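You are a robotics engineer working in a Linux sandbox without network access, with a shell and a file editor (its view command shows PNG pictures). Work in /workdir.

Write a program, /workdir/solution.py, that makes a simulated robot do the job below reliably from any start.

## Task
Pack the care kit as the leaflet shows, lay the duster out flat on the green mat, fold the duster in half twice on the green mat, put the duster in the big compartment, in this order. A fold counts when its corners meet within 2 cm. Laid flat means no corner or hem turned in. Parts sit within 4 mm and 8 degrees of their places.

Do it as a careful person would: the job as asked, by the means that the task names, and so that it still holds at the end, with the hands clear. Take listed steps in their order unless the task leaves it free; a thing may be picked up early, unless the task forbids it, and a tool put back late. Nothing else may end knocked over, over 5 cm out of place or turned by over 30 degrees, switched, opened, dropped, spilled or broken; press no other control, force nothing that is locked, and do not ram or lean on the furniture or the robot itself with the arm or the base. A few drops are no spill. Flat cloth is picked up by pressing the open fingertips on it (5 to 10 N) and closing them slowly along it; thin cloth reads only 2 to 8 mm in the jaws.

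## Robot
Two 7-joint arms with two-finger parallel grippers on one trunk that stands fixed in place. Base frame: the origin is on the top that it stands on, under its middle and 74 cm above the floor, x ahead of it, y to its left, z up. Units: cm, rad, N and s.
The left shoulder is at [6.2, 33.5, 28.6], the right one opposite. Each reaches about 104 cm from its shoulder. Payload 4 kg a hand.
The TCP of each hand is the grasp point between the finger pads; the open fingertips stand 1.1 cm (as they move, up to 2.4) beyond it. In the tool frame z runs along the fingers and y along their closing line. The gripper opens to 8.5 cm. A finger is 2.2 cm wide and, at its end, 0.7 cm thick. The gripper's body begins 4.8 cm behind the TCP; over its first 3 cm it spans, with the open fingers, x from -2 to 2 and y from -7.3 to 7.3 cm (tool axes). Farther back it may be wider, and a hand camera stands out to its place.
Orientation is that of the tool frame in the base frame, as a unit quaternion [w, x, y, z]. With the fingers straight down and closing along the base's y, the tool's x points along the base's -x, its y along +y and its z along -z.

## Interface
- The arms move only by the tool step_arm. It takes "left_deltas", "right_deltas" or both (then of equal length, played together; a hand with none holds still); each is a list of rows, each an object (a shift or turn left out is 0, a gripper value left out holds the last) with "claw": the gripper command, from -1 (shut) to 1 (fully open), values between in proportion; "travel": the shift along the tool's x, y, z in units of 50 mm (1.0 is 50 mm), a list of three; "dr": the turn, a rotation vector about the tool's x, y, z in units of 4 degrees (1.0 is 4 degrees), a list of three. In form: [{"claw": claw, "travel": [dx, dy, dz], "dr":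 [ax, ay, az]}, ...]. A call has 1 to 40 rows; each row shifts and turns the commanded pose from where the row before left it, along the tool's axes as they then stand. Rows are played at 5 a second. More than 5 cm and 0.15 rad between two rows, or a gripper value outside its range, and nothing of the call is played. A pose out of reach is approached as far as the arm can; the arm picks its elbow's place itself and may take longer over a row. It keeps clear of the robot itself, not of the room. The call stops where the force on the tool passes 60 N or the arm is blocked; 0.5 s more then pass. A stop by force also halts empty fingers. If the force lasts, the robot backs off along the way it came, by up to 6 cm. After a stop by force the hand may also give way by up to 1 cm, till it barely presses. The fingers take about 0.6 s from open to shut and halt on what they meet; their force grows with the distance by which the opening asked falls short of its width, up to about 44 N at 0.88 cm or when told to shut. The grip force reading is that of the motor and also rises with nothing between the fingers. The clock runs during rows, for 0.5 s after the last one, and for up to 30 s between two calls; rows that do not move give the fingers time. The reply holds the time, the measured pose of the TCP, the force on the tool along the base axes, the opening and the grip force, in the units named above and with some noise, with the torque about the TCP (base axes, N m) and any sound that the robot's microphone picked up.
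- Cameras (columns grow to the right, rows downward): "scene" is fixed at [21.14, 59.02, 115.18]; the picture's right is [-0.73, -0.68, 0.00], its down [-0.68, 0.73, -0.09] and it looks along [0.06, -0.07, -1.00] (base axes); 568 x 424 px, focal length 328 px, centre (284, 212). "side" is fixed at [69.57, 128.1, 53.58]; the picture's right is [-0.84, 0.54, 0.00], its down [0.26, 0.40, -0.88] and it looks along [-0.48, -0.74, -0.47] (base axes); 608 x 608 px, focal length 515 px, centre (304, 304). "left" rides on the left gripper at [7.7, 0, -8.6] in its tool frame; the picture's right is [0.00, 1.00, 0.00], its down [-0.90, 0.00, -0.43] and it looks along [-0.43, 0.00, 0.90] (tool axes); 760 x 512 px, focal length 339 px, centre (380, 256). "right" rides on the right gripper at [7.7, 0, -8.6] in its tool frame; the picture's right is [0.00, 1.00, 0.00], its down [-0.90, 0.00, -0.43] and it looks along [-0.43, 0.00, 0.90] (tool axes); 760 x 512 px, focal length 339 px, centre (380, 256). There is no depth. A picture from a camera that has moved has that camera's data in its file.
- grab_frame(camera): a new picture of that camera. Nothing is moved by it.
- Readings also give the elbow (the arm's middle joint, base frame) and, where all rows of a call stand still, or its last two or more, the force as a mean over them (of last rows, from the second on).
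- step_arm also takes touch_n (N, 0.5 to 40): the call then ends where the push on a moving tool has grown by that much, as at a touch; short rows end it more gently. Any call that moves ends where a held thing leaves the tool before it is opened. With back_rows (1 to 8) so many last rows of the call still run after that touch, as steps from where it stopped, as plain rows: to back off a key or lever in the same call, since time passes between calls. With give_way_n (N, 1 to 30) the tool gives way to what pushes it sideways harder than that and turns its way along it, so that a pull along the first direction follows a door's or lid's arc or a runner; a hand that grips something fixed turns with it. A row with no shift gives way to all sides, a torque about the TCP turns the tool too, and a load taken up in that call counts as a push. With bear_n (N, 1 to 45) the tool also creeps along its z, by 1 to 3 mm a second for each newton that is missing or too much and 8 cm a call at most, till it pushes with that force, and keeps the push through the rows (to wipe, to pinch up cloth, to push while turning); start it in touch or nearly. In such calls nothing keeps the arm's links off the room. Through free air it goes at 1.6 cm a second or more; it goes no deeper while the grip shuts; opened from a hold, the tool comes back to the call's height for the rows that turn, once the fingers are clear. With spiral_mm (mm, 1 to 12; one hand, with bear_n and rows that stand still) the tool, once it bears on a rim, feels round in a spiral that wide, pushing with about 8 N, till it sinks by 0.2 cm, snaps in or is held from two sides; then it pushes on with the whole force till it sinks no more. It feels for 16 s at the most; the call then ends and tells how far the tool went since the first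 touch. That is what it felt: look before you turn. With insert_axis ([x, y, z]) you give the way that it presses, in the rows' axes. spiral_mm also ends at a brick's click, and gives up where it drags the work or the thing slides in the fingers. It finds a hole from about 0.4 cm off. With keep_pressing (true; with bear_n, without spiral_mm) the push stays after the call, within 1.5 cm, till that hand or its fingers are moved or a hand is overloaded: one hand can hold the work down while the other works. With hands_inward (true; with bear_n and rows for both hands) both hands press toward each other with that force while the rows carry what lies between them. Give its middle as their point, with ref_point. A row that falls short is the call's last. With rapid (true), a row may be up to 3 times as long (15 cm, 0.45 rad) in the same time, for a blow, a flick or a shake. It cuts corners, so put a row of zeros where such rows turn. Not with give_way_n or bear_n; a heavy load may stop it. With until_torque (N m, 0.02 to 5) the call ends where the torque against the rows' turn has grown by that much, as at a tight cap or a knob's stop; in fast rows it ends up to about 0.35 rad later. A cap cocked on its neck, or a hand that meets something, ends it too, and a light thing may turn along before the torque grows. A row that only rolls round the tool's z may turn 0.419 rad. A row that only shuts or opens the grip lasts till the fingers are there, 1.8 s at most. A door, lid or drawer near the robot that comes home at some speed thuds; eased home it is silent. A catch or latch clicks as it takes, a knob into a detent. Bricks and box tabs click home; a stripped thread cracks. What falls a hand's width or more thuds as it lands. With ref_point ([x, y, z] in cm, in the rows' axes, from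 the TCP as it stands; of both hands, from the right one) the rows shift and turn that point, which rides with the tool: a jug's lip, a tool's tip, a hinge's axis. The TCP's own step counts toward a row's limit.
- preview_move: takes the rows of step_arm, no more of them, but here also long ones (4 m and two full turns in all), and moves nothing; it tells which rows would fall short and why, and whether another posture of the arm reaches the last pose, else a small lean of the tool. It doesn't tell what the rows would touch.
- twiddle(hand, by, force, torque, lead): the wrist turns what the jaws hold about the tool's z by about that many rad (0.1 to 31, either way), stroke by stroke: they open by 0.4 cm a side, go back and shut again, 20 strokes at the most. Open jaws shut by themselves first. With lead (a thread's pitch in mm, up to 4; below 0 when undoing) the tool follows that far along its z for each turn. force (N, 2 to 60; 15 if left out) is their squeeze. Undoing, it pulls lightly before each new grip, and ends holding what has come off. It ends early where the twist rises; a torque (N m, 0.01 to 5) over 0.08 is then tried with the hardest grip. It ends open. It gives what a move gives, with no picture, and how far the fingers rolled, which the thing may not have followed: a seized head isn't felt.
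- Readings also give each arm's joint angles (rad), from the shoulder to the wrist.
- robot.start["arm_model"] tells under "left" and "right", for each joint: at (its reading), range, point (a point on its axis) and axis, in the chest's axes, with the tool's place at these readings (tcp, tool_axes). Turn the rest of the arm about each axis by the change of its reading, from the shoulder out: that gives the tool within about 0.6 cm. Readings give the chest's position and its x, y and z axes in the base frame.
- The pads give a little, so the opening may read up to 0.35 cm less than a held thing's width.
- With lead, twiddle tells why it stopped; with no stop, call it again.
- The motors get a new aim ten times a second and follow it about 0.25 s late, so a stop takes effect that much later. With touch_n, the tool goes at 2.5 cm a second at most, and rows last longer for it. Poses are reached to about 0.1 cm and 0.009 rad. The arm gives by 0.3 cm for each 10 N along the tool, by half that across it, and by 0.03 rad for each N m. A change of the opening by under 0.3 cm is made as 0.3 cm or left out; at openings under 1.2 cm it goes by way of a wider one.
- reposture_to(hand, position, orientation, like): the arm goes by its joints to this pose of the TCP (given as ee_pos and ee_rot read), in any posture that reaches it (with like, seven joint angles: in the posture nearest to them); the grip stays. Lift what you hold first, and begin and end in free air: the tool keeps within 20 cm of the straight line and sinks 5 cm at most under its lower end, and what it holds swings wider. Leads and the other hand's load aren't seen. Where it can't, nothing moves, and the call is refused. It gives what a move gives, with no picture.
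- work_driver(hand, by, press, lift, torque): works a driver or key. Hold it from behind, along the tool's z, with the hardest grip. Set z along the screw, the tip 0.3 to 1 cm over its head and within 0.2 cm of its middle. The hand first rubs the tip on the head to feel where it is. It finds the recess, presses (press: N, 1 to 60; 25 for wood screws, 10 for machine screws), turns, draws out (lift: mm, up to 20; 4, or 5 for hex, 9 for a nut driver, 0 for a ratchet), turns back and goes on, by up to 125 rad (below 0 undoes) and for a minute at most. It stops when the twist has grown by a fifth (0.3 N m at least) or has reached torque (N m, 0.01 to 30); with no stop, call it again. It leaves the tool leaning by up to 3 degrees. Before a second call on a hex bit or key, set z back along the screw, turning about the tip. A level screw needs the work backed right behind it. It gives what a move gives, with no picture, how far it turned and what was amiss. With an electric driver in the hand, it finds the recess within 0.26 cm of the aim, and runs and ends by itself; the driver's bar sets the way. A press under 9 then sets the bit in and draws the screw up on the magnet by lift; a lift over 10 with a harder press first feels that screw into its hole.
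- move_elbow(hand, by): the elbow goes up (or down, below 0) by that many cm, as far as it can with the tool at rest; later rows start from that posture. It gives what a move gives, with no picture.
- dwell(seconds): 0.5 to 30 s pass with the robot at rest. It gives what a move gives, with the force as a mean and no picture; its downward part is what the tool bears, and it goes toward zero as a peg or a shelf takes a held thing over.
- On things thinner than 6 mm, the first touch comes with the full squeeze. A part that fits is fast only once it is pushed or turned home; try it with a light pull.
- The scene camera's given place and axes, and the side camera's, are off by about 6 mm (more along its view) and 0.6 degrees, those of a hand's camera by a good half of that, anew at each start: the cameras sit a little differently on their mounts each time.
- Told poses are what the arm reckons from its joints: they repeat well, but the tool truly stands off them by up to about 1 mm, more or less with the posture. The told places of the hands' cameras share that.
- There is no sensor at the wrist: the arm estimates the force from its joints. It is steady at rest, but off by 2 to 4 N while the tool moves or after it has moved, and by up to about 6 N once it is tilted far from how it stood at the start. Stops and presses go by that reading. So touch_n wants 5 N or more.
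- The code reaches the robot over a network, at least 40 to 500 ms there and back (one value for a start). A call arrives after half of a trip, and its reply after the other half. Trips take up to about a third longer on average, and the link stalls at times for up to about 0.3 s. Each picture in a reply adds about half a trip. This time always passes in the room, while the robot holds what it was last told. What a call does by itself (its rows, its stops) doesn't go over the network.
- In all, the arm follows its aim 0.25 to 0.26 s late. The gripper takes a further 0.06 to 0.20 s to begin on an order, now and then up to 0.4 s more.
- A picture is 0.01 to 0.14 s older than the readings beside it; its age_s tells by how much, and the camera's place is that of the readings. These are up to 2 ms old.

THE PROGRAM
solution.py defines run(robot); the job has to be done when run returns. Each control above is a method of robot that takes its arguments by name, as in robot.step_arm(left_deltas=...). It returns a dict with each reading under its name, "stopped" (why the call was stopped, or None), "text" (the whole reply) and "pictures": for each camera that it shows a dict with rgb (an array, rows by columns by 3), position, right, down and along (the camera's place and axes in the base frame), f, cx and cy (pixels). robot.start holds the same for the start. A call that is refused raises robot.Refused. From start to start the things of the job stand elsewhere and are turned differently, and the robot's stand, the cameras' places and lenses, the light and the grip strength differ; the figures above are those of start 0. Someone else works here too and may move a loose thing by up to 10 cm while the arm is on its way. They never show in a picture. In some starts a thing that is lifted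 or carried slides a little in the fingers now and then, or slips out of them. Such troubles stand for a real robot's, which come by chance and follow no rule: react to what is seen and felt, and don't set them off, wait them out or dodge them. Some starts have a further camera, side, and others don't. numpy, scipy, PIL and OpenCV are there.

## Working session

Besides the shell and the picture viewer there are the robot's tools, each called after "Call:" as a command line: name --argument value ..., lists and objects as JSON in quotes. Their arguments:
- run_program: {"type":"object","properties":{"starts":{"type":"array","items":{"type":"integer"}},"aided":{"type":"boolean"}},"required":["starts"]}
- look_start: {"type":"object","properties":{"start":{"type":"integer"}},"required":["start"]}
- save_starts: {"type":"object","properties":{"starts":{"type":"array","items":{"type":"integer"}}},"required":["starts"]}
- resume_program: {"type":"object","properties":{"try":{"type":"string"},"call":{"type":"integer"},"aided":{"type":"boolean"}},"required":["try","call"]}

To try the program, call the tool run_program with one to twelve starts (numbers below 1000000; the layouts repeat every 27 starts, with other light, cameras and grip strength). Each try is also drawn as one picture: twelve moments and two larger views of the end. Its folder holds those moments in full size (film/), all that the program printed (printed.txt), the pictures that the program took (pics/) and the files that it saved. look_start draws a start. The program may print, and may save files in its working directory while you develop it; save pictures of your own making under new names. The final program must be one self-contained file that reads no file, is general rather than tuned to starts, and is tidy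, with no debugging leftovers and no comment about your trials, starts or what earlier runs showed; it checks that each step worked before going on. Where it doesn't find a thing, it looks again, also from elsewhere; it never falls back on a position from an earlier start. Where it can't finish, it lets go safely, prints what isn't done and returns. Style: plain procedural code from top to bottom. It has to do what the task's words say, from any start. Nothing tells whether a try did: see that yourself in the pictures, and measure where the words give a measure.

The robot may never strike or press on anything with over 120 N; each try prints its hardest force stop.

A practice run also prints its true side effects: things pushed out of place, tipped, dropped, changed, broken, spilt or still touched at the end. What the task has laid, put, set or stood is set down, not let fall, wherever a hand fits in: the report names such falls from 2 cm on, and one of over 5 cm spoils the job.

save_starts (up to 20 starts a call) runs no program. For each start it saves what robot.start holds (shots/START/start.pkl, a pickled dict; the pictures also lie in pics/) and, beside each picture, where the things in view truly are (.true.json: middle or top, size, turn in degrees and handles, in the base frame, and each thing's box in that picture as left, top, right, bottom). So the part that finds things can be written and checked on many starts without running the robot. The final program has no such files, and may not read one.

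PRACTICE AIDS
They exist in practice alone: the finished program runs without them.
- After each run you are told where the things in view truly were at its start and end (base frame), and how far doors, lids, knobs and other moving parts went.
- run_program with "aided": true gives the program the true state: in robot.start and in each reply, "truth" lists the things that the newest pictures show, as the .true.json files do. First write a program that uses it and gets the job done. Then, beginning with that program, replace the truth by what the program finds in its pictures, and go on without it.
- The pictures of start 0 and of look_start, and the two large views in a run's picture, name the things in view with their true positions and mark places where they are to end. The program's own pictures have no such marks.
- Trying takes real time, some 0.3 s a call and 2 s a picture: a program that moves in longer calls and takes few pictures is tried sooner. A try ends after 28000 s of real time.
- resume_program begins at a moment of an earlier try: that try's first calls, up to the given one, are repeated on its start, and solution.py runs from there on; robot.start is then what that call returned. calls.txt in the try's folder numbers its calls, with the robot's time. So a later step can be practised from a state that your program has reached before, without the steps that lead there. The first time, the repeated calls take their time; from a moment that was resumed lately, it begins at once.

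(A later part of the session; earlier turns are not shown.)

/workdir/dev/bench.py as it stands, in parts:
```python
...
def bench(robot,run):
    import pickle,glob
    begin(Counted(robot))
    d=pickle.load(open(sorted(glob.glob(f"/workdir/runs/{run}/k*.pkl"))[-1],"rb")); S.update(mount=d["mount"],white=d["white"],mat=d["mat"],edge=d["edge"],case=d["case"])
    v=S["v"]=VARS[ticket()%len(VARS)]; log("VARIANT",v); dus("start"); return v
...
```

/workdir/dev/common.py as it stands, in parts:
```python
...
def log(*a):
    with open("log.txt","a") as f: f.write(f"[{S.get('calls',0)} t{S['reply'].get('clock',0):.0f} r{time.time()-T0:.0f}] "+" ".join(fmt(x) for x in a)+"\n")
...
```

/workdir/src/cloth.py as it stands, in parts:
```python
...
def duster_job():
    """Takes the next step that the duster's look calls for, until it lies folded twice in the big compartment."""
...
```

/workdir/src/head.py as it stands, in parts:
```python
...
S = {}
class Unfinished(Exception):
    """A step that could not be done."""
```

```bash
cd /workdir && sed -n 330,620p src/cloth.py
```

```text
    for tip, name in itertools.product(tips_on(ring), ("ahead", "behind")):
        point = pinch_point(ring, tip, tip[name]) + np.random.uniform(-1, 1, 2) * (0.2 + 0.5 * misses)
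        line = SIGN[hand] * (point - tips_of(beside)[:2]) if held() else np.array([0, 20])
        turn, inward = wrap(np.pi / 2 - bearing(line)), tip[name] @ unit(tips_of(beside)[:2] - tip["at"])
        for yaw in wrap(bearing(tip[name]) - np.pi / 2, np.pi) + np.arange(-2, 2) * np.pi:
            hard, p = low_pose(hand, point, surface(point), yaw, beside, 0.3)
            cost = (0.5 * hard + abs(easy_yaw(p[3] + turn) - p[3] - turn) + 3 * max(tip["angle"], 1.4) - tip["at"] @ trailing
                    + (max(0, np.linalg.norm(line) - 27) + 5 * inward) * trailing[0] * len(held()) + np.random.uniform(0, 0.3 + 2 * misses))
            if cost < best[0] and abs(turn) < 2.3 and np.linalg.norm(line) > 12 and strain(hand, p[None], beside)[0] < 1:
                best = cost, p
                S["chosen"] = {hand: tip}; S["spot"] = p  # DEV
    return best[1]


def look_beside(hand):
    """The free hand lets go and looks, while the other one holds on. Returns the outline, or None."""
    let_go([hand])
    if not fly(pose((33, S["mat"][1] + 10), 35, -np.pi / 2) if hand == "left" else pose((38, S["mat"][1] - 23), 35, -np.pi), hand, gap=8.5):
        return None
    raise_elbows()
    views = [picture(hand)]
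    S["last views"] = views * 2  # DEV
    return outline_in(views, 0.4)


def open_out(ring, trailing):
    """Hand over hand: one hand keeps its hold while the other takes the corner that trails, until a whole hem lies on the far side."""
    hand, misses, spreads = "left", 0, 0
    for _ in range(14):
        p = plan_pinch(hand, ring, trailing, misses) if spreads < 2 and misses < 2 else None
        show(hand if p is not None else "none", ring, tips_on(ring), S.get("chosen"))  # DEV
        if p is not None:
            gap, press = ((4, 7), (3.2, 5.5))[np.random.randint(2) * (not misses)]
            misses = 0 if hand in pinch({hand: p}, gap + misses, press) else misses + 1
        if len(held()) == 2 and spread():
            trailing, spreads = np.array([1, 0]), spreads + 1
            hand = hand if opening(hand) > max(0.38, opening(other(hand))) else other(hand)
        elif not held() or p is None and not spreads + misses:
            break
        elif p is None or not misses:
            hand = other(held()[0])
            trailing, misses, spreads = np.array([0, SIGN[hand]]), 0, 0
            if not trail(other(hand)):
                break
            dus("trailed")  # DEV
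        ring = look_beside(hand)
        seen(ring, 0, False)  # DEV
        if ring is None or far_hem(ring, 0.35 * spreads):
            break
    set_down(HANDS)


# ---------------------------------------------------------------- laying the duster flat
# A pinch creases the cloth, and a creased corner stays turned in. So the corners are slid over the table's edge and taken by their faces.

def far_hem(ring, slack):
    """The tips at the ends of a whole hem on the duster's far side, for each hand; or None. Slack, from 0 to 1, makes the test milder."""
    for a, b in itertools.permutations(tips_on(ring), 2):
        line = b["at"] - a["at"]
        square = all(abs(tip["angle"] - 1.53) < 0.35 + 0.4 * slack for tip in (a, b))
        whole = 25.5 - slack < np.linalg.norm(line) < 31.5 and bow(ring, a, b) < 2.9 + 0.4 * slack
        if square and whole and unit(line)[1] > 0.75 - 0.17 * slack and area(ring) > (0.45 - 0.03 * slack) * SIDE ** 2:
            S["chosen"] = {"right": a, "left": b}  # DEV
            return {"right": a, "left": b}
    corners = box_of(ring)
    line = corners[2] - corners[1]
    if area(ring) > 0.65 * SIDE ** 2 and abs(np.linalg.norm(line) - SIDE) < 1.5 and distance.cdist(corners[1:3], ring).min(1).max() < 2.5:
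        S["chosen"] = {}  # DEV
        return {h: dict(at=corners[k], way=unit(across(line) - SIGN[h] * line)) for h, k in (("right", 1), ("left", 2))}
    return None


def slide(starts, goals, turns):
    """Both hands press on the duster at their starts and slide it to their goals, each turning by so much."""
    shares = np.r_[0, 0, 0, np.linspace(0, 1, 2 + int(max(np.linalg.norm(goals[h] - starts[h]) for h in HANDS) / 0.8))]
    spots = {h: starts[h] + shares[:, None] * (goals[h] - starts[h]) for h in HANDS}
    marks = [both_eased({h: upright_at(spots[h][k], surface(spots[h][k]) + 0.3, (t - 1) * turns[h] - np.pi / 2) for h in HANDS})
             for k, t in enumerate(shares)]
    if come_down(marks[0], 0):
        move({h: [mark[h] for mark in marks] for h in HANDS}, step=1.2, bear_n=8)
    dus("slid")  # DEV
    glide({h: [raised(S["aim"][h], 9)] for h in HANDS}, step=3)


def slide_hem(hem, beyond):
    """Slides the hem's corners to so far beyond the table's front edge, well away from the case, and draws it straight."""
    starts = {h: tip["at"] + 6.4 * tip["way"] for h, tip in hem.items()}
    y = np.clip(np.mean(list(starts.values()), axis=0)[1], 28, S["mat"][1] - 9.5)
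    slide(starts, {h: np.array([S["edge"] + beyond - 4.5, y + 10.1 * SIGN[h]]) for h in HANDS},
          {h: np.clip(wrap(bearing((-1, -SIGN[h])) - bearing(hem[h]["way"])), -0.9, 0.9) for h in HANDS})


def at_edge(hand, y, z, gap):
    """The pose that points along the table's front edge, with the lower fingertip just off it at this y and z."""
    back = SIGN[hand] * (np.pi / 2 - 0.25)
    return scooping((S["edge"] + 1.7, y), z, back - np.pi / 2, -1.05 * heading(back), gap)


def take_corners(ring, width):
    """Each hand comes from its side and shuts on the corner that hangs over the table's edge. Tells whether both hold."""
    rim = ring[np.abs(ring[:, 0] - S["edge"] + 0.5) < 1, 1]
    log("rim", rim.min(initial=99), rim.max(initial=0))  # DEV
    if not len(rim) or not 0.8 < np.ptp(rim) / width < 1.15:
        return False
    sides, gaps = {"right": rim.min(), "left": rim.max()}, np.r_[np.linspace(8.5, 0, 10), 0, 0]
    outside = {h: at_edge(h, sides[h] + 2.5 * SIGN[h], -5, 8.5) for h in HANDS}
    if come_over(outside, 14, 8.5) and move({h: [outside[h], shifted(outside[h], (0, -(2.5 + DEPTH) * SIGN[h]))] for h in HANDS}, step=1.5):
        move({h: [at_edge(h, sides[h] - DEPTH * SIGN[h], 0.2 - 5.2 * gap / 8.5, gap) for gap in gaps] for h in HANDS}, gap=gaps)
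    rel("corners")  # DEV
    if len(held()) < 2:
        let_go(HANDS)
    return len(held()) == 2


def rolled(hand, point, z, roll, lean):
    """The pose of a hand that holds a corner from its side, turned over by the share roll, from 0 to 1."""
    return tipped(point, z, (SIGN[hand] * (0.5 - roll) - 0.5) * np.pi, (0, -SIGN[hand] * lean))


def turn_over():
    """Lifts the duster by its far corners, lets it hang and draws it over the table's edge onto the mat. Tells whether both held on.

    The hands end as flat as the left arm's column and the packed case allow, so as not to crease the corners.
    """
    move({h: [raised(S["aim"][h], 4)] for h in HANDS}, step=1.5)
    span, edge, y = stretch(SIDE - 2 * DEPTH - 0.5), S["edge"], min(S["mat"][1] - 2.5, 43.5)

    def at(hand, x, y, z, roll, lean, slack=0):
        return rolled(hand, (x, y + SIGN[hand] * (span / 2 - slack)), z, roll, lean)

    ends = np.array(list(itertools.product(np.arange(12, 20, 0.5), (0.9, 1.0, 1.08))))
    hard = strain("right", np.array([at("right", x, y, 1.8, 0.95, lean) for x, lean in ends]), S["aim"]["left"])
    end, right = ends[np.argmin(hard + 0.3 * ends[:, 0] + 0.1 * ends[:, 1])]
    points = obstacles(None)
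    left = max((lean for lean in np.arange(0.3, 0.9, 0.05) if room_for(at("left", end, y, 2.7, 0.95, lean, 0.7), 2.5, points) > 1.4), default=0.3)
    log("turn over", span, end, right, hard.min(), left)  # DEV
    way = [(edge - 1, tips_of(S["aim"]["left"])[1] - span / 2, 12, 0.2, 1), (edge - 4, y, 24, 0.4, 0.95), (edge - 4, y, 32, 0.5, 0.9),
           (edge + 3, y, 31, 0.5, 0.9), (edge + 1, y, 20, 0.5, 0.9), (edge - 9, y, 9, 0.7, 0.8)]
    lasts = {"left": [(end + 9, y, 4.5, 0.9, left, 0.3), (end, y, 2.7, 0.95, left, 0.7)], "right": [(end + 9, y, 4, 0.9, right), (end, y, 1.8, 0.95, right)]}
    return len(held()) == 2 and glide({h: [at(h, *mark) for mark in way + lasts[h]] for h in HANDS}, step=3)


def lay_flat(hem):
    """Lays the duster out by its far hem. What hangs over the table's edge cannot be seen, so it is drawn back first."""
    for _ in range(3):
        if hem and max(tip["at"][0] for tip in hem.values()) > S["edge"] - 0.7:
            slide_hem(hem, -6)
            hem = far_hem(look_at_duster(0.3), 1)
        elif hem:
            slide_hem(hem, 2.5)
            ring = look_at_duster(0.2)
            show("slid", ring, tips_on(ring))  # DEV
            if take_corners(ring, SIDE):
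                if turn_over():
                    dus("laid")  # DEV
                    let_go(HANDS, 2.5)
                else:
                    if held():
                        trail(held()[0])
                    set_down(HANDS)
            return


def off_mat(corners):
    """By how much the flat duster is off the mat, beyond what the left arm's column forces."""
    farthest = np.maximum(S["mat"] + MAT_HALF, (S["shoulder"]["left"][0] + 5.3 + SIDE, 0))
    return np.max([S["mat"] - MAT_HALF - corners, corners - farthest])


# ---------------------------------------------------------------- folding

def side_tip(corners, k):
    """The middle of the side that follows the corner k, and the way into the cloth from there."""
    a, b = corners[k], corners[(k + 1) % 4]
    return (a + b) / 2, across(unit(b - a))


def first_fold(corners):
    """Both hands lift the duster by the ends of its middle line, turn it, and draw the two hanging halves down together on the mat.

    The strip then lies with its closed side to the right and one end over the table's edge, ready for the second fold.
    """
    right, left = [far + unit(near - far) * (SIDE + np.linalg.norm(near - far)) / 4 for near, far in (corners[:2], corners[:1:-1])]
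    way, half = unit(left - right), np.linalg.norm(left - right) / 2 - 1.4
    poses = {"left": low_pose("left", left - 1.4 * way, MAT_Z, bearing(-way) - np.pi, S["aim"]["right"], 0)[1]}
    poses["right"] = low_pose("right", right + 1.4 * way, MAT_Z, bearing(-way), poses["left"], 0)[1]
    drop, start, hems = SIDE / 2 - 2.5, (left + right) / 2, np.array([S["edge"] + 2.7 - SIDE / 2, S["mat"][1] - 1.5])
    off_column = np.arcsin(np.clip((29 - hems[0] + half) / (WRIST + TIP), 0, 0.5))

    def at(hand, middle, z, share, lean):
        turn = share * np.pi / 2
        return tipped(middle + SIGN[hand] * half * heading(np.pi / 2 + turn), z, turn - np.pi * (1 + SIGN[hand] / 2),
                      (-share * off_column * (hand == "left"), lean))

    turning = [(start + t * (hems + (0, 6) - start), drop + 3, t, 0) for t in np.linspace(0, 1, 5)]
    laying = [(hems - (0, y), z, 1, lean) for y, z, lean in ((-5, drop + 0.6, 0), (3.5, drop - 2.5, 0.2), (0.8 * drop, 0.3 * drop, 0.5), (drop, 1.3, 0.6))]
    if len(pinch(poses, 3.5)) == 2 and glide({h: [at(h, *mark) for mark in turning + laying] for h in HANDS}, step=2.5):
        dus("laid")  # DEV
        let_go(HANDS, 2.5, {h: (0, -2) for h in HANDS})
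    else:
        set_down(HANDS)


def second_fold(ring):
    """Both hands take the strip's end that hangs over the table's edge, and turn it over onto the near end."""
    corners = box_of(ring)
    along = unit(corners[1] - corners[0])
    if not take_corners(ring, SIDE / 2) or opening("left") < TWO_LAYERS:
        return let_go(HANDS) if held() else None
    paths = {}
    for hand in HANDS:
        start = tips_of(S["aim"][hand])[:2]
        shift = (SIDE - 2 * (start - corners[0]) @ along) * along
        paths[hand] = [rolled(hand, start + t * shift, z, roll, 1.05) for t, z, roll in
                       ((0, 3, 0.1), (0.15, 7, 0.25), (0.4, 9.5, 0.45), (0.65, 8.5, 0.65), (0.87, 5, 0.82), (1, 2, 0.93))]
    if glide(paths, step=2) or all(np.linalg.norm(tips_of(S["aim"][h]) - tips_of(paths[h][-1])) < 3 for h in HANDS):
        dus("held")  # DEV
        let_go(HANDS, 2.2)
    else:
        set_down(HANDS)


def put_away(corners, spine):
    """The left hand grips all layers at the last fold, on the side that faces about toward the angle spine.

    The upper finger comes straight down on them, so that they stay in line, while the lower one sweeps along the mat.
    The hand then draws the duster over the wall into the big compartment. Returns the angle toward which that side then faces.
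    """
    start, way = min((side_tip(corners, k) for k in range(4)), key=lambda side: side[1] @ heading(spine))
    spine, point, middle, lean = bearing(-way), start + 2.2 * way, compartment(), 0.5
    gaps = 4.4 * np.r_[1, np.linspace(1, 0, 10), 0, 0]
    closing = [scooping(point - gap * np.cos(lean) * way, surface(start) + z, spine - np.pi / 2, lean * way, gap)
               for gap, z in zip(np.maximum(gaps, 0.8), np.interp(gaps, (0, 2), (0.69, 0.39)))]
    marks = [(point - 0.5 * way, surface(start) + 2.3, 0), (point - 1.5 * way + (0, 3), 3.8, 0.3), (point - 0.5 * way + (0, 8), 4.8, 0.7)]
    marks = [mark for k, mark in enumerate(marks) if k == 0 or mark[0][1] < middle[1] - 8]
    marks += [(middle + (0, y), z, 1) for y, z in ((-19, 6), (-6, 6), (1, 4.5)) if middle[1] + y > marks[-1][0][1] + 2] + [(middle + (0, 6), 2.3, 1)]
    turns = [spine + t * (np.pi / 2 - spine) for _, _, t in marks]
    path = [tipped(spot, z, turn - np.pi / 2, -lean * heading(turn)) for (spot, z, _), turn in zip(marks, turns)]
    if room_for(closing[0], gaps[0], obstacles(None)) < 0.1:
        return spine
    if come_down({"left": closing[0]}, gaps[0]):
        move({"left": closing}, gap=gaps)
        dus("scooped"); rel("scooped")  # DEV
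    if held() and glide({"left": path}, step=1.8):
        dus("put")  # DEV
        let_go(["left"], 2.4)
    else:
        set_down(["left"])
    return S["aim"]["left"][3] + np.pi / 2


def duster_job():
    """Takes the next step that the duster's look calls for, until it lies folded twice in the big compartment."""
    folds, spine, steps = 0, 0, []
    while steps.count(open_out) < 14:
        ring = look_at_duster(0.4 + 0.3 * folds)
        corners = box_of(ring)
        seen(ring, folds, False)  # DEV
        tries = collections.Counter(itertools.takewhile(lambda step: step is not open_out, steps[::-1]))
        blunt = np.array([0.87, 1.15, 1.15, 0.7]) + np.clip(0.12 * (steps.count(lay_flat) - 4), 0, 0.5)
        flat = has_shape(ring, (SIDE, SIDE), 1.5, 1.2, blunt) and off_mat(corners) < 2.5
        strip = folds > 0 and has_shape(ring, (SIDE, SIDE / 2), (5, 1.5, 5, 1.5), (1, 0.9, 1, 0.7), (1.3, 2, 2, 1.6)) and corners_meet(corners, 0)
        packet = folds == 2 and has_shape(ring, (SIDE / 2, SIDE / 2), 2, 1.1, 1.4) and corners_meet(corners, spine)
        if packet and put_in(ring):
            show("done", ring)  # DEV
            return
        if packet and tries[put_away] < 4:
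            show("put", ring)  # DEV
            look_at_compartment()
            spine, step = put_away(corners, spine), put_away
        elif strip and tries[second_fold] < 2:
            show("fold2", ring)  # DEV
            second_fold(ring)
            folds, spine, step = 2, 0, second_fold
        elif flat and tries[first_fold] < 3:
            show("fold1", ring)  # DEV
            first_fold(corners)
            folds, step = 1, first_fold
        elif far_hem(ring, 1) and tries[lay_flat] < (7 if area(ring) > 0.65 * SIDE ** 2 else not folds):
            show("hem", ring, tips_on(ring), S["chosen"])  # DEV
            lay_flat(far_hem(ring, 1))
            folds, step = 0, lay_flat
        else:
            open_out(ring, heading(spine + 0.75 * np.pi) if folds == 2 else np.array([0, folds]))
            folds, step = 0, open_out
        steps.append(step)
    raise Unfinished("the duster is not folded twice and in the big compartment")
```

```bash
cd /workdir && cat dev/bench.py; echo ------; cat dev/e32.py; echo -----; cat dev/e33.py; echo ----; cat dev/build.sh; echo ----; cat dev/packets.py; echo ----; ls dev; nproc
```

```text
import os
def ticket():
    for k in range(999):
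        try: os.mkdir(f"/tmp/bench/{k}"); return k
        except FileExistsError: pass
def bench(robot,run):
    import pickle,glob
    begin(Counted(robot))
    d=pickle.load(open(sorted(glob.glob(f"/workdir/runs/{run}/k*.pkl"))[-1],"rb")); S.update(mount=d["mount"],white=d["white"],mat=d["mat"],edge=d["edge"],case=d["case"])
    v=S["v"]=VARS[ticket()%len(VARS)]; log("VARIANT",v); dus("start"); return v
def true_box():
    c=true_corners()[:,:2]; k=np.argsort(bearing((c-c.mean(0)).T)); return c[k],k
def err(tag,pairs):
    c=true_corners(); log("ERR",tag,[np.r_[(c[a]-c[b])[:2],c[a][2],c[b][2]] for a,b in pairs],"open",truth("duster")["lies_open"],"top",truth("duster")["top_z"])
------
VARS=[{}]
def shots(tag):
    for cam in ("left","right","side"):
        try: cv2.imwrite(f"s_{tag}_{cam}.png",snap(cam)["rgb"][:,:,::-1])
        except Exception as e: pass
    dus(tag); rel(tag)
def run(robot):
    bench(robot,"065_start109")
    S.update(parts={},packed=[],missed=[],limit=1e9)
    ring=look_at_duster(0.4) if 0 else None
    corners,_=true_box()
    real_move=move; n=[0]
    def spy(paths,*a,**k):
        r=real_move(paths,*a,**k)
        if len(paths)==2:
            n[0]+=1
            if n[0] in (2,3,4,5): shots(str(n[0]))
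        return r
    globals()["move"]=spy
    import pickle
    st=[]
    with open("/workdir/runs/065_start109/states.pkl","rb") as f:
        try:
            while 1: st.append(pickle.load(f))
        except EOFError: pass
    first_fold(box_of([s for s in st if s["name"]=="fold1"][0]["ring"]))
    dus("end")
-----
VARS=[dict(kind="steps",gap=5,n=7),dict(kind="one",gap=5,n=7,rows=15),dict(kind="one",gap=3.5,n=7,rows=7),dict(kind="one",gap=5,n=4.5,rows=7)]
def ring_of(run,name):
    import pickle
    st=[]
    with open(f"/workdir/runs/{run}/states.pkl","rb") as f:
        try:
            while 1: st.append(pickle.load(f))
        except EOFError: pass
    return [s for s in st if s["name"]==name][0]["ring"]
def run(robot):
    v=bench(robot,"065_start109")
    S.update(parts={},packed=[],missed=[],limit=1e9)
    corners=box_of(ring_of("065_start109","fold1")); c0=true_corners()
    right, left = [far + unit(near - far) * (SIDE + np.linalg.norm(near - far)) / 4 for near, far in (corners[:2], corners[:1:-1])]
    way, gap = unit(left - right), v["gap"]
    poses = {"left": low_pose("left", left - 1.4 * way, MAT_Z, bearing(-way) - np.pi, S["aim"]["right"], 0)[1]}
    poses["right"] = low_pose("right", right + 1.4 * way, MAT_Z, bearing(-way), poses["left"], 0)[1]
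    gaps = gap * np.r_[1, np.linspace(1, 0, v.get("rows",7)), 0, 0]
    paths = {h: [p + np.r_[(TIP - fingertips(g)) * axes(p)[:, 2], 0, 0, 0] for g in gaps] for h, p in poses.items()}
    come_down({h: raised(path[0], 0.2) for h, path in paths.items()}, gap)
    rep=lambda t:log("D",t,{h:(opening(h),force(h),measured(h)[2]-poses[h][2]) for h in HANDS},(true_corners()-c0),truth("duster")["top_z"])
    if v["kind"]=="steps":
        for k in range(1,len(gaps)-1):
            move({h:p[k:k+1] for h,p in paths.items()},gap=gaps[k],bear_n=v["n"]); rep(k)
    else:
        move(paths, gap=gaps, bear_n=v["n"]); rep("all")
    rel("pinched")
    for cam in ("left","right"): cv2.imwrite(f"s_{cam}.png",snap(cam)["rgb"][:,:,::-1])
----
#!/bin/bash
# usage: build.sh experiment.py
cd /workdir; (for f in head motion see kit pack cloth main; do cat src/$f.py; echo; done; cat dev/common.py "$@") > solution.py; python3 -c "import solution"
----
"""packets.py RUN...: corners of strips and packets, by layer from the bottom"""
import sys,glob,re,numpy as np
np.set_printoptions(suppress=True,linewidth=220,precision=1)
num=lambda s:[float(x) for x in re.findall(r'-?\d+\.\d+',s)]
for r in sys.argv[1:]:
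  for d in sorted(glob.glob(f'/workdir/runs/{r}_*')):
    try: L=open(d+'/log.txt').read().split('\n')
    except: continue
    for i,l in enumerate(L):
        if re.search(r'ROUND \d+ fold2',l):
            c=np.array(num([x for x in L[:i] if 'SEEN' in x][-1])[-12:]).reshape(4,3)
            o=np.argsort(c[:,0]); near=o[:2][np.argsort(c[o[:2],2])]; far=o[2:][np.argsort(c[o[2:],2])]; o=np.r_[near,far[::-1]]
            print(d.split('/')[-1],l.split('ROUND')[1],'strip',c[o].tolist())
            n=0
            for x in L[i+1:]:
                if 'HOLD' in x: print('     ',x.split('HOLD')[1][:90])
                if 'DUSTER' in x and ('held' in x or 'put' in x or 'scooped' in x) or 'SEEN' in x:
                    e=np.array(num(x)[-12:] if 'SEEN' in x else num(x.split('DUSTER')[1])[:12]).reshape(4,3)[o]
                    D=np.linalg.norm(e[:,None,:2]-e[:,:2],axis=2).max()
                    print('     ',x.split('] ')[1][:12],'max %.1f'%D,(e[1:,:2]-e[0,:2]).round(1).tolist(),'z',e[:,2]); n+='SEEN' in x
                if 'ROUND' in x and 'put' not in x or n>3: break
----
b2.py
b3.sh
bench.py
build.sh
cloth_old.py
cloth_v2.py
cloth_v3.py
cloth_v4.py
cloth_v5.py
cloth_v6.py
cloth_v7.py
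cloth_v8.py
col.py
common.py
det.py
e1.py
e10.py
e11.py
e12.py
e13.py
e14.py
e15.py
e16.py
e17.py
e18.py
e19.py
e2.py
e20.py
e21.py
e22.py
e23.py
e24.py
e25.py
e26.py
e27.py
e28.py
e29.py
e3.py
e30.py
e31.py
e32.py
e33.py
e4.py
e5.py
e6.py
e7.py
e8.py
e9.py
ed.py
final.py
fit_parts.py
fit_tray.py
flaps.py
flats.py
folds.py
full.py
hems.py
last.sh
lays.py
lg.sh
mock.py
mont.py
motion_old.py
off.py
packets.py
packsum.py
pin.py
solution_072.py
spans.py
sum.py
t1.py
t10.py
t11.py
t12.py
t13.py
t14.py
t15.py
t16.py
t17.py
t18.py
t19.py
t2.py
t20.py
t21.py
t22.py
t23.py
t24.py
t3.py
t30.py
t31.py
t32.py
t33.py
t34.py
t35.py
t36.py
t4.py
t40.py
t5.py
t6.py
t7.py
t8.py
t9.py
top.py
util.py
v14.py
v17.py
vm.py
vs.py
2
```

```bash
cd /workdir && cat dev/log.py 2>/dev/null | head -150; python3 dev/packets.py 080
```

```text
080_start216  9 fold2 strip [[18.2, 42.2, 0.3], [18.8, 42.5, 0.4], [47.7, 42.5, -0.7], [46.9, 42.4, -1.6]]
       corners {left: [0.28 [2.72 2.95]], right: [0.25 [11.14 11.27]]}
      DUSTER held  max 0.6 [[0.6, 0.2], [0.5, 0.0], [0.2, -0.2]] z [0.3 0.4 3.5 3.5]
      SEEN 2 0 ope max 1.1 [[0.3, 0.4], [-0.7, 0.0], [-0.3, -0.1]] z [0.3 0.6 0.8 1.8]
      DUSTER scoop max 1.0 [[0.2, 0.4], [-0.7, 0.0], [-0.3, -0.1]] z [0.3 0.6 0.8 1.8]
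       scooped {left: [1.05 [13.86 13.87]], right: [2.25 [64.22 64.68]]}
      DUSTER put [ max 1.9 [[-0.2, -0.1], [0.3, -0.8], [1.5, 0.7]] z [0.7 1.  1.4 2.1]
      SEEN 2 0 ope max 1.9 [[-0.2, -0.1], [0.3, -0.9], [1.4, 0.6]] z [0.7 1.  1.4 2.1]
080_start216  20 fold2 strip [[18.2, 42.3, 0.6], [18.4, 42.5, 0.6], [46.8, 42.1, -1.5], [46.4, 42.0, -2.0]]
       corners {left: [0.28 [1.89 3.14]], right: [0.28 [10.80 11.87]]}
      DUSTER held  max 1.4 [[0.2, 0.2], [0.9, 0.5], [1.2, -0.8]] z [0.6 0.6 3.4 2.8]
      SEEN 2 0 ope max 1.8 [[0.1, 0.2], [0.0, 0.5], [1.5, -0.5]] z [0.3 0.4 1.6 1.7]
080_start217  7 fold2 strip [[13.5, 42.1, 0.3], [13.5, 42.2, 0.5], [42.2, 42.1, -2.1], [41.9, 42.2, -2.5]]
       corners {left: [0.24 [2.78 2.97]], right: [0.27 [11.33 11.38]]}
      DUSTER held  max 0.9 [[0.1, 0.0], [0.8, -0.4], [0.5, -0.6]] z [0.3 0.4 3.3 3.4]
      SEEN 2 0 ope max 0.8 [[0.1, 0.1], [-0.6, -0.3], [-0.4, -0.3]] z [0.3 0.4 0.7 0.8]
      DUSTER scoop max 0.8 [[0.1, 0.1], [-0.5, -0.4], [-0.2, -0.4]] z [0.3 0.4 0.6 0.8]
       scooped {left: [1.05 [14.00 14.01]], right: [2.16 [65.49 65.63]]}
      DUSTER put [ max 1.3 [[0.0, 0.0], [0.4, -0.3], [0.3, 1.0]] z [0.7 0.9 1.1 1.2]
      SEEN 2 0 ope max 1.3 [[0.0, 0.0], [0.4, -0.3], [0.3, 1.0]] z [0.7 0.9 1.1 1.2]
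080_start219  26 fold2 strip [[18.6, 42.1, 0.3], [17.4, 41.2, 0.9], [47.7, 42.4, -0.4], [46.9, 42.5, -0.5]]
       corners {left: [0.27 [2.77 3.03]], right: [0.27 [11.53 11.60]]}
      DUSTER held  max 1.5 [[-0.9, -0.6], [0.0, -0.1], [0.5, 0.0]] z [0.3 0.5 3.4 3.4]
      SEEN 2 0 ope max 1.5 [[-0.3, -0.6], [-0.4, 0.5], [0.4, 0.7]] z [0.3 0.3 0.5 0.9]
      DUSTER scoop max 1.9 [[-0.2, -0.6], [-0.4, 0.5], [1.1, 0.8]] z [0.3 0.3 0.6 1. ]
       scooped {left: [0.35 [13.78 14.25]], right: [2.18 [64.30 64.82]]}
      DUSTER put [ max 3.3 [[0.4, -0.3], [-0.4, 0.0], [-1.0, 2.7]] z [0.7 0.7 1.1 1.4]
      SEEN 2 0 ope max 3.3 [[0.4, -0.2], [-0.4, 0.1], [-1.0, 2.8]] z [0.7 0.7 1.1 1.4]
080_start220  19 fold2 strip [[18.5, 42.0, 0.3], [20.4, 40.7, 0.3], [46.6, 41.8, -1.3], [47.5, 41.6, -2.3]]
       corners {left: [0.28 [2.48 3.25]], right: [0.28 [10.32 11.29]]}
      DUSTER held  max 2.5 [[1.5, -1.5], [0.8, -0.8], [-1.0, -1.9]] z [0.6 0.3 3.4 3.4]
      SEEN 2 0 ope max 3.0 [[1.8, -1.5], [-0.5, -0.9], [-1.2, -1.6]] z [0.3 0.3 1.4 0.9]
      DUSTER scoop max 3.1 [[1.8, -1.5], [-0.6, -0.9], [-1.3, -1.5]] z [0.3 0.3 1.3 0.9]
       scooped {left: [0.39 [12.23 14.54]], right: [2.21 [62.95 63.38]]}
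      DUSTER put [ max 0.9 [[0.2, 0.0], [0.8, -0.3], [0.6, 0.0]] z [0.8 0.7 1.9 1.9]
      SEEN 2 0 ope max 0.9 [[0.2, 0.0], [0.8, -0.4], [0.6, 0.0]] z [0.8 0.7 1.9 1.9]
080_start221  14 fold2 strip [[17.8, 42.6, 0.3], [18.4, 42.7, 0.3], [47.3, 42.4, -0.2], [47.4, 42.3, -1.8]]
       corners {left: [0.29 [3.11 3.13]], right: [0.32 [11.31 11.47]]}
      DUSTER held  max 1.9 [[0.7, 0.1], [1.9, 0.2], [0.7, 0.0]] z [0.3 0.3 3.3 3.6]
      SEEN 2 0 ope max 1.2 [[0.7, 0.1], [1.0, 0.7], [0.3, 0.5]] z [0.3 0.3 0.7 1.2]
      DUSTER scoop max 1.1 [[0.7, 0.1], [0.9, 0.7], [0.6, 0.5]] z [0.3 0.3 0.7 1.2]
       scooped {left: [1.20 [13.83 13.95]], right: [2.21 [64.91 64.96]]}
      DUSTER put [ max 3.0 [[-0.2, 0.6], [-1.5, 2.4], [-1.8, 2.4]] z [0.8 0.7 1.3 1.5]
      SEEN 2 0 ope max 2.9 [[-0.2, 0.6], [-1.5, 2.3], [-1.8, 2.3]] z [0.8 0.7 1.3 1.5]
080_start222  8 fold2 strip [[18.4, 42.7, 0.4], [18.0, 42.6, 0.5], [47.4, 42.3, -0.5], [46.9, 42.1, -2.2]]
       corners {left: [0.28 [2.78 2.88]], right: [0.24 [11.21 11.31]]}
      DUSTER held  max 2.0 [[-0.4, -0.1], [1.6, 0.2], [0.9, 0.0]] z [0.4 0.5 3.5 3.6]
      SEEN 2 0 ope max 0.9 [[-0.4, -0.1], [0.3, 0.4], [0.1, 0.3]] z [0.3 0.4 0.5 0.7]
      DUSTER scoop max 1.3 [[-0.4, -0.2], [0.3, 0.3], [0.9, 0.0]] z [0.3 0.4 0.5 0.8]
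       scooped {left: [0.20 [13.63 14.31]], right: [2.24 [64.80 65.00]]}
      DUSTER put [ max 2.1 [[0.1, 0.0], [-0.1, 0.3], [-0.4, 2.0]] z [0.7 0.9 1.  1.3]
      SEEN 2 0 ope max 2.0 [[0.1, 0.0], [-0.1, 0.3], [-0.4, 1.9]] z [0.7 0.9 1.  1.3]
080_start222  16 fold2 strip [[17.9, 42.7, 0.3], [19.4, 42.5, 0.6], [48.0, 40.3, -0.8], [47.3, 43.9, -0.9]]
       corners {left: [0.16 [1.80 2.85]], right: [0.28 [8.91 12.47]]}
      SEEN 2 0 ope max 29.7 [[1.5, -0.3], [29.6, -2.8], [29.1, 0.9]] z [ 0.3  0.6 -1.9 -1.7]
080_start222  17 fold2 strip [[18.2, 42.7, 0.3], [19.7, 42.4, 0.6], [47.3, 43.6, -1.7], [47.8, 39.9, -1.9]]
       corners {left: [0.16 [2.28 3.21]], right: [0.28 [8.97 12.57]]}
      SEEN 2 0 ope max 28.4 [[1.6, -0.2], [27.8, 0.9], [28.3, -2.8]] z [ 0.3  0.6 -2.8 -3.7]
080_start223  10 fold2 strip [[18.6, 37.3, 0.6], [17.9, 37.2, 0.8], [46.9, 37.3, -1.0], [46.9, 37.3, -2.4]]
       corners {left: [0.24 [2.36 2.51]], right: [0.24 [11.24 11.28]]}
      DUSTER held  max 1.5 [[-0.7, 0.0], [-0.1, -0.7], [-1.2, -0.9]] z [0.6 0.8 3.1 3.4]
      SEEN 2 0 ope max 1.8 [[-0.7, -0.1], [-1.1, -0.7], [-1.7, -0.7]] z [0.4 0.6 0.7 0.9]
      DUSTER scoop max 1.8 [[-0.6, -0.1], [-1.1, -0.7], [-1.7, -0.6]] z [0.4 0.7 0.7 0.9]
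       scooped {left: [0.44 [13.83 14.28]], right: [2.16 [59.69 59.86]]}
      DUSTER put [ max 1.0 [[0.0, -0.3], [0.4, -0.4], [-0.3, 0.3]] z [0.8 1.  1.2 1.3]
      SEEN 2 0 ope max 1.0 [[0.0, -0.3], [0.4, -0.4], [-0.3, 0.3]] z [0.8 1.  1.2 1.3]
080_start228  9 fold2 strip [[12.8, 47.2, 0.3], [13.4, 47.3, 0.5], [42.8, 47.2, -0.6], [42.1, 47.3, -1.2]]
       corners {left: [0.28 [2.70 2.79]], right: [0.24 [11.41 11.47]]}
      DUSTER held  max 1.0 [[0.6, 0.1], [1.0, -0.2], [0.9, -0.3]] z [0.3 0.5 3.4 3.4]
      SEEN 2 0 ope max 1.2 [[0.6, 0.1], [-0.4, -0.6], [-0.1, -0.4]] z [0.3 0.5 0.5 1.1]
      DUSTER scoop max 1.3 [[0.6, 0.1], [-0.4, -0.7], [0.0, -0.5]] z [0.3 0.5 0.5 1.1]
       scooped {left: [1.04 [13.94 14.16]], right: [2.24 [69.99 70.08]]}
      DUSTER put [ max 1.5 [[0.0, 0.2], [0.8, -0.7], [0.6, 0.8]] z [0.7 0.9 0.9 1.6]
      SEEN 2 0 ope max 1.4 [[0.0, 0.2], [0.8, -0.7], [0.6, 0.7]] z [0.7 0.9 0.9 1.6]
080_start242  11 fold2 strip [[13.1, 41.8, 0.5], [13.6, 42.6, 0.5], [42.4, 42.3, -0.5], [42.4, 42.4, -2.2]]
       corners {left: [0.25 [3.00 3.07]], right: [0.25 [11.04 11.09]]}
      DUSTER held  max 2.0 [[0.5, 0.6], [2.0, 0.4], [0.8, 0.2]] z [0.4 0.4 3.3 3.7]
      SEEN 2 0 ope max 1.0 [[0.4, 0.5], [0.9, 0.5], [0.3, 0.4]] z [0.4 0.3 0.5 0.7]
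      DUSTER scoop max 1.0 [[0.4, 0.5], [0.9, 0.5], [0.7, 0.5]] z [0.4 0.3 0.6 0.8]
       scooped {left: [1.20 [13.97 14.14]], right: [2.24 [65.87 66.02]]}
      DUSTER put [ max 2.2 [[-0.4, 0.3], [-0.9, 1.9], [-1.1, 1.9]] z [0.8 0.7 0.9 1.1]
      SEEN 2 0 ope max 2.2 [[-0.4, 0.3], [-0.9, 1.8], [-1.1, 1.9]] z [0.8 0.7 0.9 1.1]
080_start242  18 fold2 strip [[13.6, 42.6, 0.3], [13.1, 42.4, 0.4], [41.3, 41.6, -1.1], [41.2, 42.2, -2.6]]
       corners {left: [0.28 [3.13 3.36]], right: [0.25 [11.31 11.37]]}
      DUSTER held  max 3.3 [[-0.3, -0.2], [1.8, -0.4], [2.9, -0.9]] z [0.3 0.5 3.3 2.9]
      SEEN 2 0 ope max 1.6 [[-0.3, -0.1], [0.3, 0.0], [1.3, -0.3]] z [0.3 0.4 1.1 2.3]
      DUSTER scoop max 2.1 [[-0.4, -0.2], [0.4, -0.1], [1.7, -0.3]] z [0.3 0.4 1.2 2.3]
       scooped {left: [1.15 [12.60 13.76]], right: [2.24 [64.98 65.81]]}
      DUSTER put [ max 2.5 [[0.2, -0.3], [0.3, 0.9], [0.7, 2.1]] z [0.7 0.8 1.9 2.7]
      SEEN 2 0 ope max 2.2 [[0.2, -0.3], [0.3, 0.8], [0.6, 1.9]] z [0.7 0.8 1.8 2.7]
```

```bash
cd /workdir && cat dev/e30.py; echo ----; cat dev/common.py; echo ---; cat dev/full.py; ls runs | tail -20
```

```text
VARS=[{}]
def run(robot):
    mat=np.array([t for t in robot.start["truth"] if t["name"]=="green mat"][0]["top"][:2])
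    bench(robot,"069_start136" if mat[0]<20 else "069_start155")
    S.update(parts={n:pocket_place(n) for n in PARTS},packed=list(PARTS),missed=[],limit=1e9)
    def stop(*a): raise Unfinished("open out")
    globals()["open_out"]=stop
    try: duster_job(); log("DONE")
    except Unfinished as e: log("FAIL",e)
----

import time
T0=time.time(); TR={}
def fmt(a):
    if isinstance(a,dict): return "{"+", ".join(f"{k}: {fmt(v)}" for k,v in a.items())+"}"
    if isinstance(a,(list,tuple,np.ndarray)): return "["+" ".join(fmt(v) for v in a)+"]"
    if isinstance(a,(float,np.floating)): return f"{a:.2f}"
    return str(a)
def log(*a):
    with open("log.txt","a") as f: f.write(f"[{S.get('calls',0)} t{S['reply'].get('clock',0):.0f} r{time.time()-T0:.0f}] "+" ".join(fmt(x) for x in a)+"\n")
def truth(name):
    return TR.get(name)
def dus(tag=""):
    d=truth("duster")
    if d: log("DUSTER",tag, d["own_corners"], d["lies_open"], "top", d["top_z"])
    return d
class Counted:
    def __init__(s,r): s.r=r; s.start=r.start; s.Refused=r.Refused; TR.update({t['name']:t for t in r.start.get('truth',[])})
    def __getattr__(s,n):
        f=getattr(s.r,n)
        def g(*a,**k):
            S["calls"]=S.get("calls",0)+1
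            r=f(*a,**k)
            for t in r.get("truth",[]): TR[t["name"]]=t
            return r
        return g
def snap(cam):
    return S["robot"].grab_frame(camera=cam)["pictures"][cam]
def show(name,ring,tips=(),chosen=None):
    import pickle
    S["nshow"]=S.get("nshow",0)+1; log("ROUND",S["nshow"],name)
    corner=np.array([0,S["mat"][1]-46]); c=0.2
    a,b=[from_above(v,v["img"],corner,(48,68),0.4,c) for v in S["last views"]]
    im=np.clip(np.nan_to_num(np.where(np.isnan(a),b,a),nan=.3)*190,0,255).astype(np.uint8)[:,:,::-1].copy()
    f=lambda p:tuple(int(round(x)) for x in ((np.array(p[:2])-corner)/c)[::-1])
    d=truth("duster")
    if ring is not None: cv2.polylines(im,[np.int32([f(p) for p in ring])],True,(255,255,255),1)
    if d:
        for i,p in enumerate(d["own_corners"]): cv2.putText(im,str(i),(f(p)[0]-4,f(p)[1]+4),0,0.4,(255,0,0),2)
    for t in tips: cv2.line(im,f(t["at"]),f(t["at"]-2*t["way"]),(0,0,0),1)
    for h,t in (chosen or {}).items(): cv2.circle(im,f(t["at"]),8,(0,0,255) if h=="right" else (255,255,0),2)
    if name in HANDS and "spot" in S: q=S["spot"]; w=heading(q[3]+np.pi/2)*1.8; cv2.line(im,f(tips_of(q)[:2]-w),f(tips_of(q)[:2]+w),(0,255,0),2)
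    cv2.putText(im,f"{S['nshow']} {name} {d and d['lies_open']}",(3,235),0,0.45,(255,255,255),1)
    cv2.imwrite(f"v{S['nshow']:02d}.png",im)
    with open("states.pkl","ab") as fh: pickle.dump(dict(n=S["nshow"],name=name,ring=ring,truth=d,chosen=chosen,k=S.get("nkeep"),left_at=S.get("creased"),call=S.get("calls")),fh)
def layout(robot):
    xs=[(1.6,77.1),(-5.5,83.9),(-3.2,95.6),(2.7,84.4),(12.6,87.4),(5.5,88.9),(30.4,88.5),(3.8,83.5),(13.5,88.6),(-13.5,83.5),(39.5,96.8),(9.3,88.3),(-8.9,90.9),(27.9,90.8),(12.9,91.8),(14.9,93.3),(21.3,96.2),(-9.0,88.7),(22.6,87.5),(16.6,86.4),(26.5,93.3),(6.6,95.7),(2.7,75.5),(14.5,95.4),(10.0,87.7),(40.3,96.0),(21.8,96.0)]
    return int(np.argmin(np.linalg.norm(np.array(xs)-truth("cleaner bottle")["centre"][:2],axis=1)))
def remarks():
    return " | ".join(t for t in S["reply"]["text"].split("\n") if t.split(":")[0] not in S["robot"].start and "joints allow" not in t)[:400]
def off_truth(name,place):
    t=truth(name)
    if t is None or place is None: return None
    return middle_of(name,place)-t["centre"], round(wrap(np.degrees(bearing(place[:,0]))-t["yaw"],90),1) if PARTS[name]["ways"] else "", "tilt %d/%s"%(np.degrees(np.arccos(min(1,place[2,2]))),t.get("tilt"))
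def keep(shot,hand):
    import pickle,inspect
    S["nkeep"]=S.get("nkeep",0)+1
    d={k:v for k,v in shot.items() if k!="rgb"}
    d.update(png=cv2.imencode(".png",shot["rgb"])[1],hand=hand,tool=tool_place(measured(hand)),gap=opening(hand),truth=dict(TR),mount=dict(S["mount"]),white=dict(S["white"]),case=S.get("case"),parts=dict(S.get("parts",{})),by=[f.function for f in inspect.stack()[2:5]],inside=S.get("inside"),mat=S.get("mat"),edge=S.get("edge"))
    pickle.dump(d,open(f"k{S['nkeep']:03d}.pkl","wb"))
def trace(x):
    import pickle
    with open("trace.pkl","ab") as f: pickle.dump((S.get("calls"),x),f)
def true_corners(): return np.array(truth("duster")["own_corners"])
def rel(tag):
    if truth("duster"): c=true_corners(); log("HOLD",tag,{h:(opening(h),np.sort(np.linalg.norm(c-tips_of(measured(h)),axis=1))[:2]) for h in HANDS})
def seen(ring,folds,taken):
    d=truth("duster")
    if d:
        c=true_corners(); log("SEEN",folds,int(taken),"open",d["lies_open"],"top",d["top_z"],"dist",distance.pdist(c[:,:2]),"z",c[:,2],"mid",c.mean(0)[:2]-S["mat"],c)
    if S["reply"]["clock"]>S.get("limit",1e9): show("end",ring); raise Unfinished("dev limit")
---
LIMIT=1300
072_start196
073_start196
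074_start190
075_start109
076_start109
077_start109
078_start109
079_start109
080_start216
080_start217
080_start218
080_start219
080_start220
080_start221
080_start222
080_start223
080_start224
080_start225
080_start228
080_start242
```

```bash
cd /workdir && cat > dev/e34.py <<'E'
VARS=[{}]
def run(robot):
    bench(robot,"065_start109")
    S.update(parts={},packed=[],missed=[],limit=1e9)
    def stop(*a): log("ARGS",a); raise Unfinished("stop")
    globals()["open_out"]=stop; globals()["put_away"]=stop
    try: duster_job(); log("DONE")
    except Unfinished as e: log("FAIL",e)
E
rm -rf /tmp/bench; mkdir -p /tmp/bench; dev/build.sh dev/bench.py dev/e34.py
```

```text
(no output)
```

Call:
resume_program --try "065_start109" --call 132 --aided true

```text
start 109: the program ran to its end; ended at 515 s after 49 calls; force stops 0; side effects: none; picture: runs/081_start109/film.png
truly, at the start (base frame, cm): string wax stick middle [11.3, 97.1, 3.2], turned -39.0 degrees; cleaner bottle middle [-5.5, 83.9, 4.3], turned -74.0 degrees; lemon oil bottle middle [32.3, 96.5, 3.8], turned -24.0 degrees; pick tin middle [5.5, 87.5, 1.5], turned -25.0 degrees; steel slide middle [12.1, 92.8, 2.8], turned -87.0 degrees; fret eraser middle [20.6, 97.4, 1.4], turned 137.0 degrees; string winder middle [20.3, 88.8, 1.1], turned -173.0 degrees; duster middle [20.9, 14.8, 2.3], its own corners [[12.5, 11.1, 0.6], [16.4, 16.3, 0.1], [24.0, 23.3, 0.1], [21.7, 5.9, 0.1]], 21% lying open; green mat top [17.7, 43.0, 0.2], turned 90.0 degrees; big compartment top [25.2, 72.5, 0.6], turned 90.0 degrees; folded teal t-shirt middle [20.0, -12.5, 3.1], turned 91.0 degrees; folded teal t-shirt middle [19.7, -12.9, 1.0], turned 89.0 degrees; care case middle [18.7,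 72.5, 1.3], turned 90.0 degrees
truly, at the end (base frame, cm): string wax stick middle [11.3, 97.1, 3.2], turned -39.0 degrees; cleaner bottle middle [-5.5, 83.9, 4.3], turned -74.0 degrees; lemon oil bottle middle [32.3, 96.5, 3.8], turned -24.0 degrees; pick tin middle [5.5, 87.5, 1.5], turned -25.0 degrees; steel slide middle [12.1, 92.8, 2.8], turned -87.0 degrees; fret eraser middle [20.6, 97.4, 1.4], turned 137.0 degrees; string winder middle [20.3, 88.8, 1.1], turned -173.0 degrees; duster middle [20.2, 35.4, 0.6], its own corners [[13.2, 42.2, 0.4], [13.7, 42.3, 0.3], [12.8, 42.0, 0.7], [13.1, 42.3, 0.6]], 25% lying open; green mat top [17.7, 43.0, 0.2], turned 90.0 degrees; big compartment top [25.2, 72.5, 0.6], turned 90.0 degrees; folded teal t-shirt middle [20.0, -12.5, 3.1], turned 91.0 degrees; folded teal t-shirt middle [19.7, -12.9, 1.0], turned 89.0 degrees; care case middle [18.7, 72.5, 1.3], turned 90.0 degrees; leaflet middle [-12.1, 58.0, 13.3], turned 88.0 degrees
```

```bash
cd /workdir; ls runs | tail -1; cat runs/081_*/log.txt | grep -v '] move' | cut -c1-260; tail -3 runs/081_*/calls.txt | cut -c1-200
```

```text
081_start109
[0 t367 r1] VARIANT {}
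[0 t367 r1] DUSTER start [[40.00 55.80 0.10] [10.40 54.70 0.30] [11.40 25.50 0.30] [40.60 26.60 0.10]] 1.00 top 0.90
[5 t378 r16] SEEN 0 0 open 1.00 top 0.90 dist [29.62 41.67 29.21 29.22 41.25 29.22] z [0.10 0.30 0.30 0.10] mid [7.88 -2.31] [[40.00 55.80 0.10] [10.40 54.70 0.30] [11.40 25.50 0.30] [40.60 26.60 0.10]]
[5 t378 r16] shape? [29.80 29.80] 0.97 1.00 [-0.40 -0.36 -0.50 -0.46] [0.40 0.73 0.68 0.41]
[5 t378 r16] ROUND 1 fold1
[8 t391 r30] elbow left [[-1.75 0.59 -1.26 2.26 0.78 0.85 1.51] 386.90 [-0.84 0.25 0.00 2.28 -0.01 0.60 2.39]] [-0.85 0.25 -0.01 2.29 -0.01 0.60 2.40] [0.56 -0.47 0.03] 
[11 t404 r65] pinched {left: [0.24 6.60 0.24], right: [0.24 7.00 0.20]} GAP 3.50 7
[12 t405 r71] HOLD lifted {left: [0.24 [13.19 13.24]], right: [0.24 [13.19 13.22]]}
[13 t414 r107] DUSTER laid [[12.90 42.10 0.30] [13.50 42.20 0.30] [42.70 42.00 -1.30] [42.10 42.20 -0.90]] 0.49 top 2.80
[21 t434 r138] SEEN 1 0 open 0.49 top 0.90 dist [0.51 29.40 28.90 28.90 28.40 0.54] z [0.30 0.30 -1.80 -1.20] mid [9.98 -0.83] [[13.00 42.10 0.30] [13.50 42.20 0.30] [42.40 42.00 -1.80] [41.90 42.20 -1.20]]
[21 t434 r138] shape? [29.80 29.80] 0.46 0.99 [-0.97 -15.33 -0.86 -15.49] [0.11 0.91 1.26 0.53]
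[21 t434 r138] shape? [29.80 14.90] 0.93 0.99 [-0.97 -0.43 -0.86 -0.59] [0.11 0.91 1.26 0.53]
[25 t441 r149] CORNER VIEW 6 3 [12.95 42.26] [0.35 0.15]
[25 t441 r149] DUSTER corner [[13.00 42.10 0.30] [13.50 42.20 0.30] [42.40 42.00 -1.80] [41.90 42.20 -1.20]] 0.49 top 0.90
[25 t441 r149] ROUND 2 fold2
[25 t441 r149] rim 27.77 42.30
[28 t454 r163] elbow left [[-0.42 1.03 0.54 1.44 -0.77 1.89 -1.69] 450.40 [-0.71 0.98 0.00 1.42 -0.52 1.68 -1.97]] [-0.70 0.98 0.03 1.42 -0.54 1.69 -1.95] [0.03 0.05 -0.03] 
[29 t457 r167] elbow right [[0.25 1.12 -0.78 1.50 -0.81 0.42 0.44] 453.60 [0.67 0.95 -0.00 1.52 -1.52 0.91 0.76]] [0.65 0.95 -0.03 1.51 -1.49 0.90 0.75] [-0.78 0.98 -0.02] 
[31 t464 r183] HOLD corners {left: [0.29 [2.69 2.95]], right: [0.24 [11.29 11.59]]}
[32 t473 r229] DUSTER held [[13.20 42.20 0.40] [13.70 42.30 0.30] [13.30 41.60 3.50] [14.40 42.10 3.40]] 0.24 top 3.50
[36 t484 r253] elbow left [[-1.83 0.98 -0.67 2.01 0.15 1.31 0.76] 481.40 [-1.37 0.84 0.00 2.03 -0.18 1.32 1.30]] [-1.38 0.84 -0.01 2.03 -0.17 1.32 1.29] [0.68 -0.05 -0.02] 
[37 t488 r257] elbow right [[-0.29 0.27 -0.98 2.00 0.24 1.07 0.77] 484.20 [0.52 0.14 -0.00 2.02 0.00 1.04 1.05]] [0.47 0.15 -0.05 2.02 0.01 1.04 1.04] [-0.47 0.73 0.04] 
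[41 t497 r270] SEEN 2 0 open 0.25 top 2.20 dist [0.51 0.45 0.14 0.95 0.60 0.42] z [0.40 0.30 0.70 0.60] mid [-4.52 -0.76] [[13.20 42.20 0.40] [13.70 42.30 0.30] [12.80 42.00 0.70] [13.10 42.30 0.60]]
[41 t497 r270] shape? [29.80 29.80] 0.24 1.00 [-14.87 -14.82 -15.09 -15.70] [0.13 0.34 0.50 0.46]
[41 t497 r270] shape? [29.80 14.90] 0.48 1.00 [-14.87 0.08 -15.09 -0.80] [0.13 0.34 0.50 0.46]
[41 t497 r270] shape? [14.90 14.90] 0.97 1.00 [0.03 0.08 -0.19 -0.80] [0.13 0.34 0.50 0.46]
[45 t504 r281] CORNER VIEW 10 3 [12.58 41.98] [0.05 0.10]
[45 t504 r281] DUSTER corner [[13.20 42.20 0.40] [13.70 42.30 0.30] [12.80 42.00 0.70] [13.10 42.30 0.60]] 0.25 top 2.20
[45 t504 r281] ROUND 3 put
[49 t514 r294] case 0.99 [0.01 0.01]
[49 t514 r294] ARGS [[[13.01 27.88] [27.94 27.99] [27.26 42.95] [12.58 41.98]] 0]
[49 t514 r294] FAIL stop
179 509.4 s grab_frame
180 513.9 s step_arm
181 514.3 s grab_frame
```

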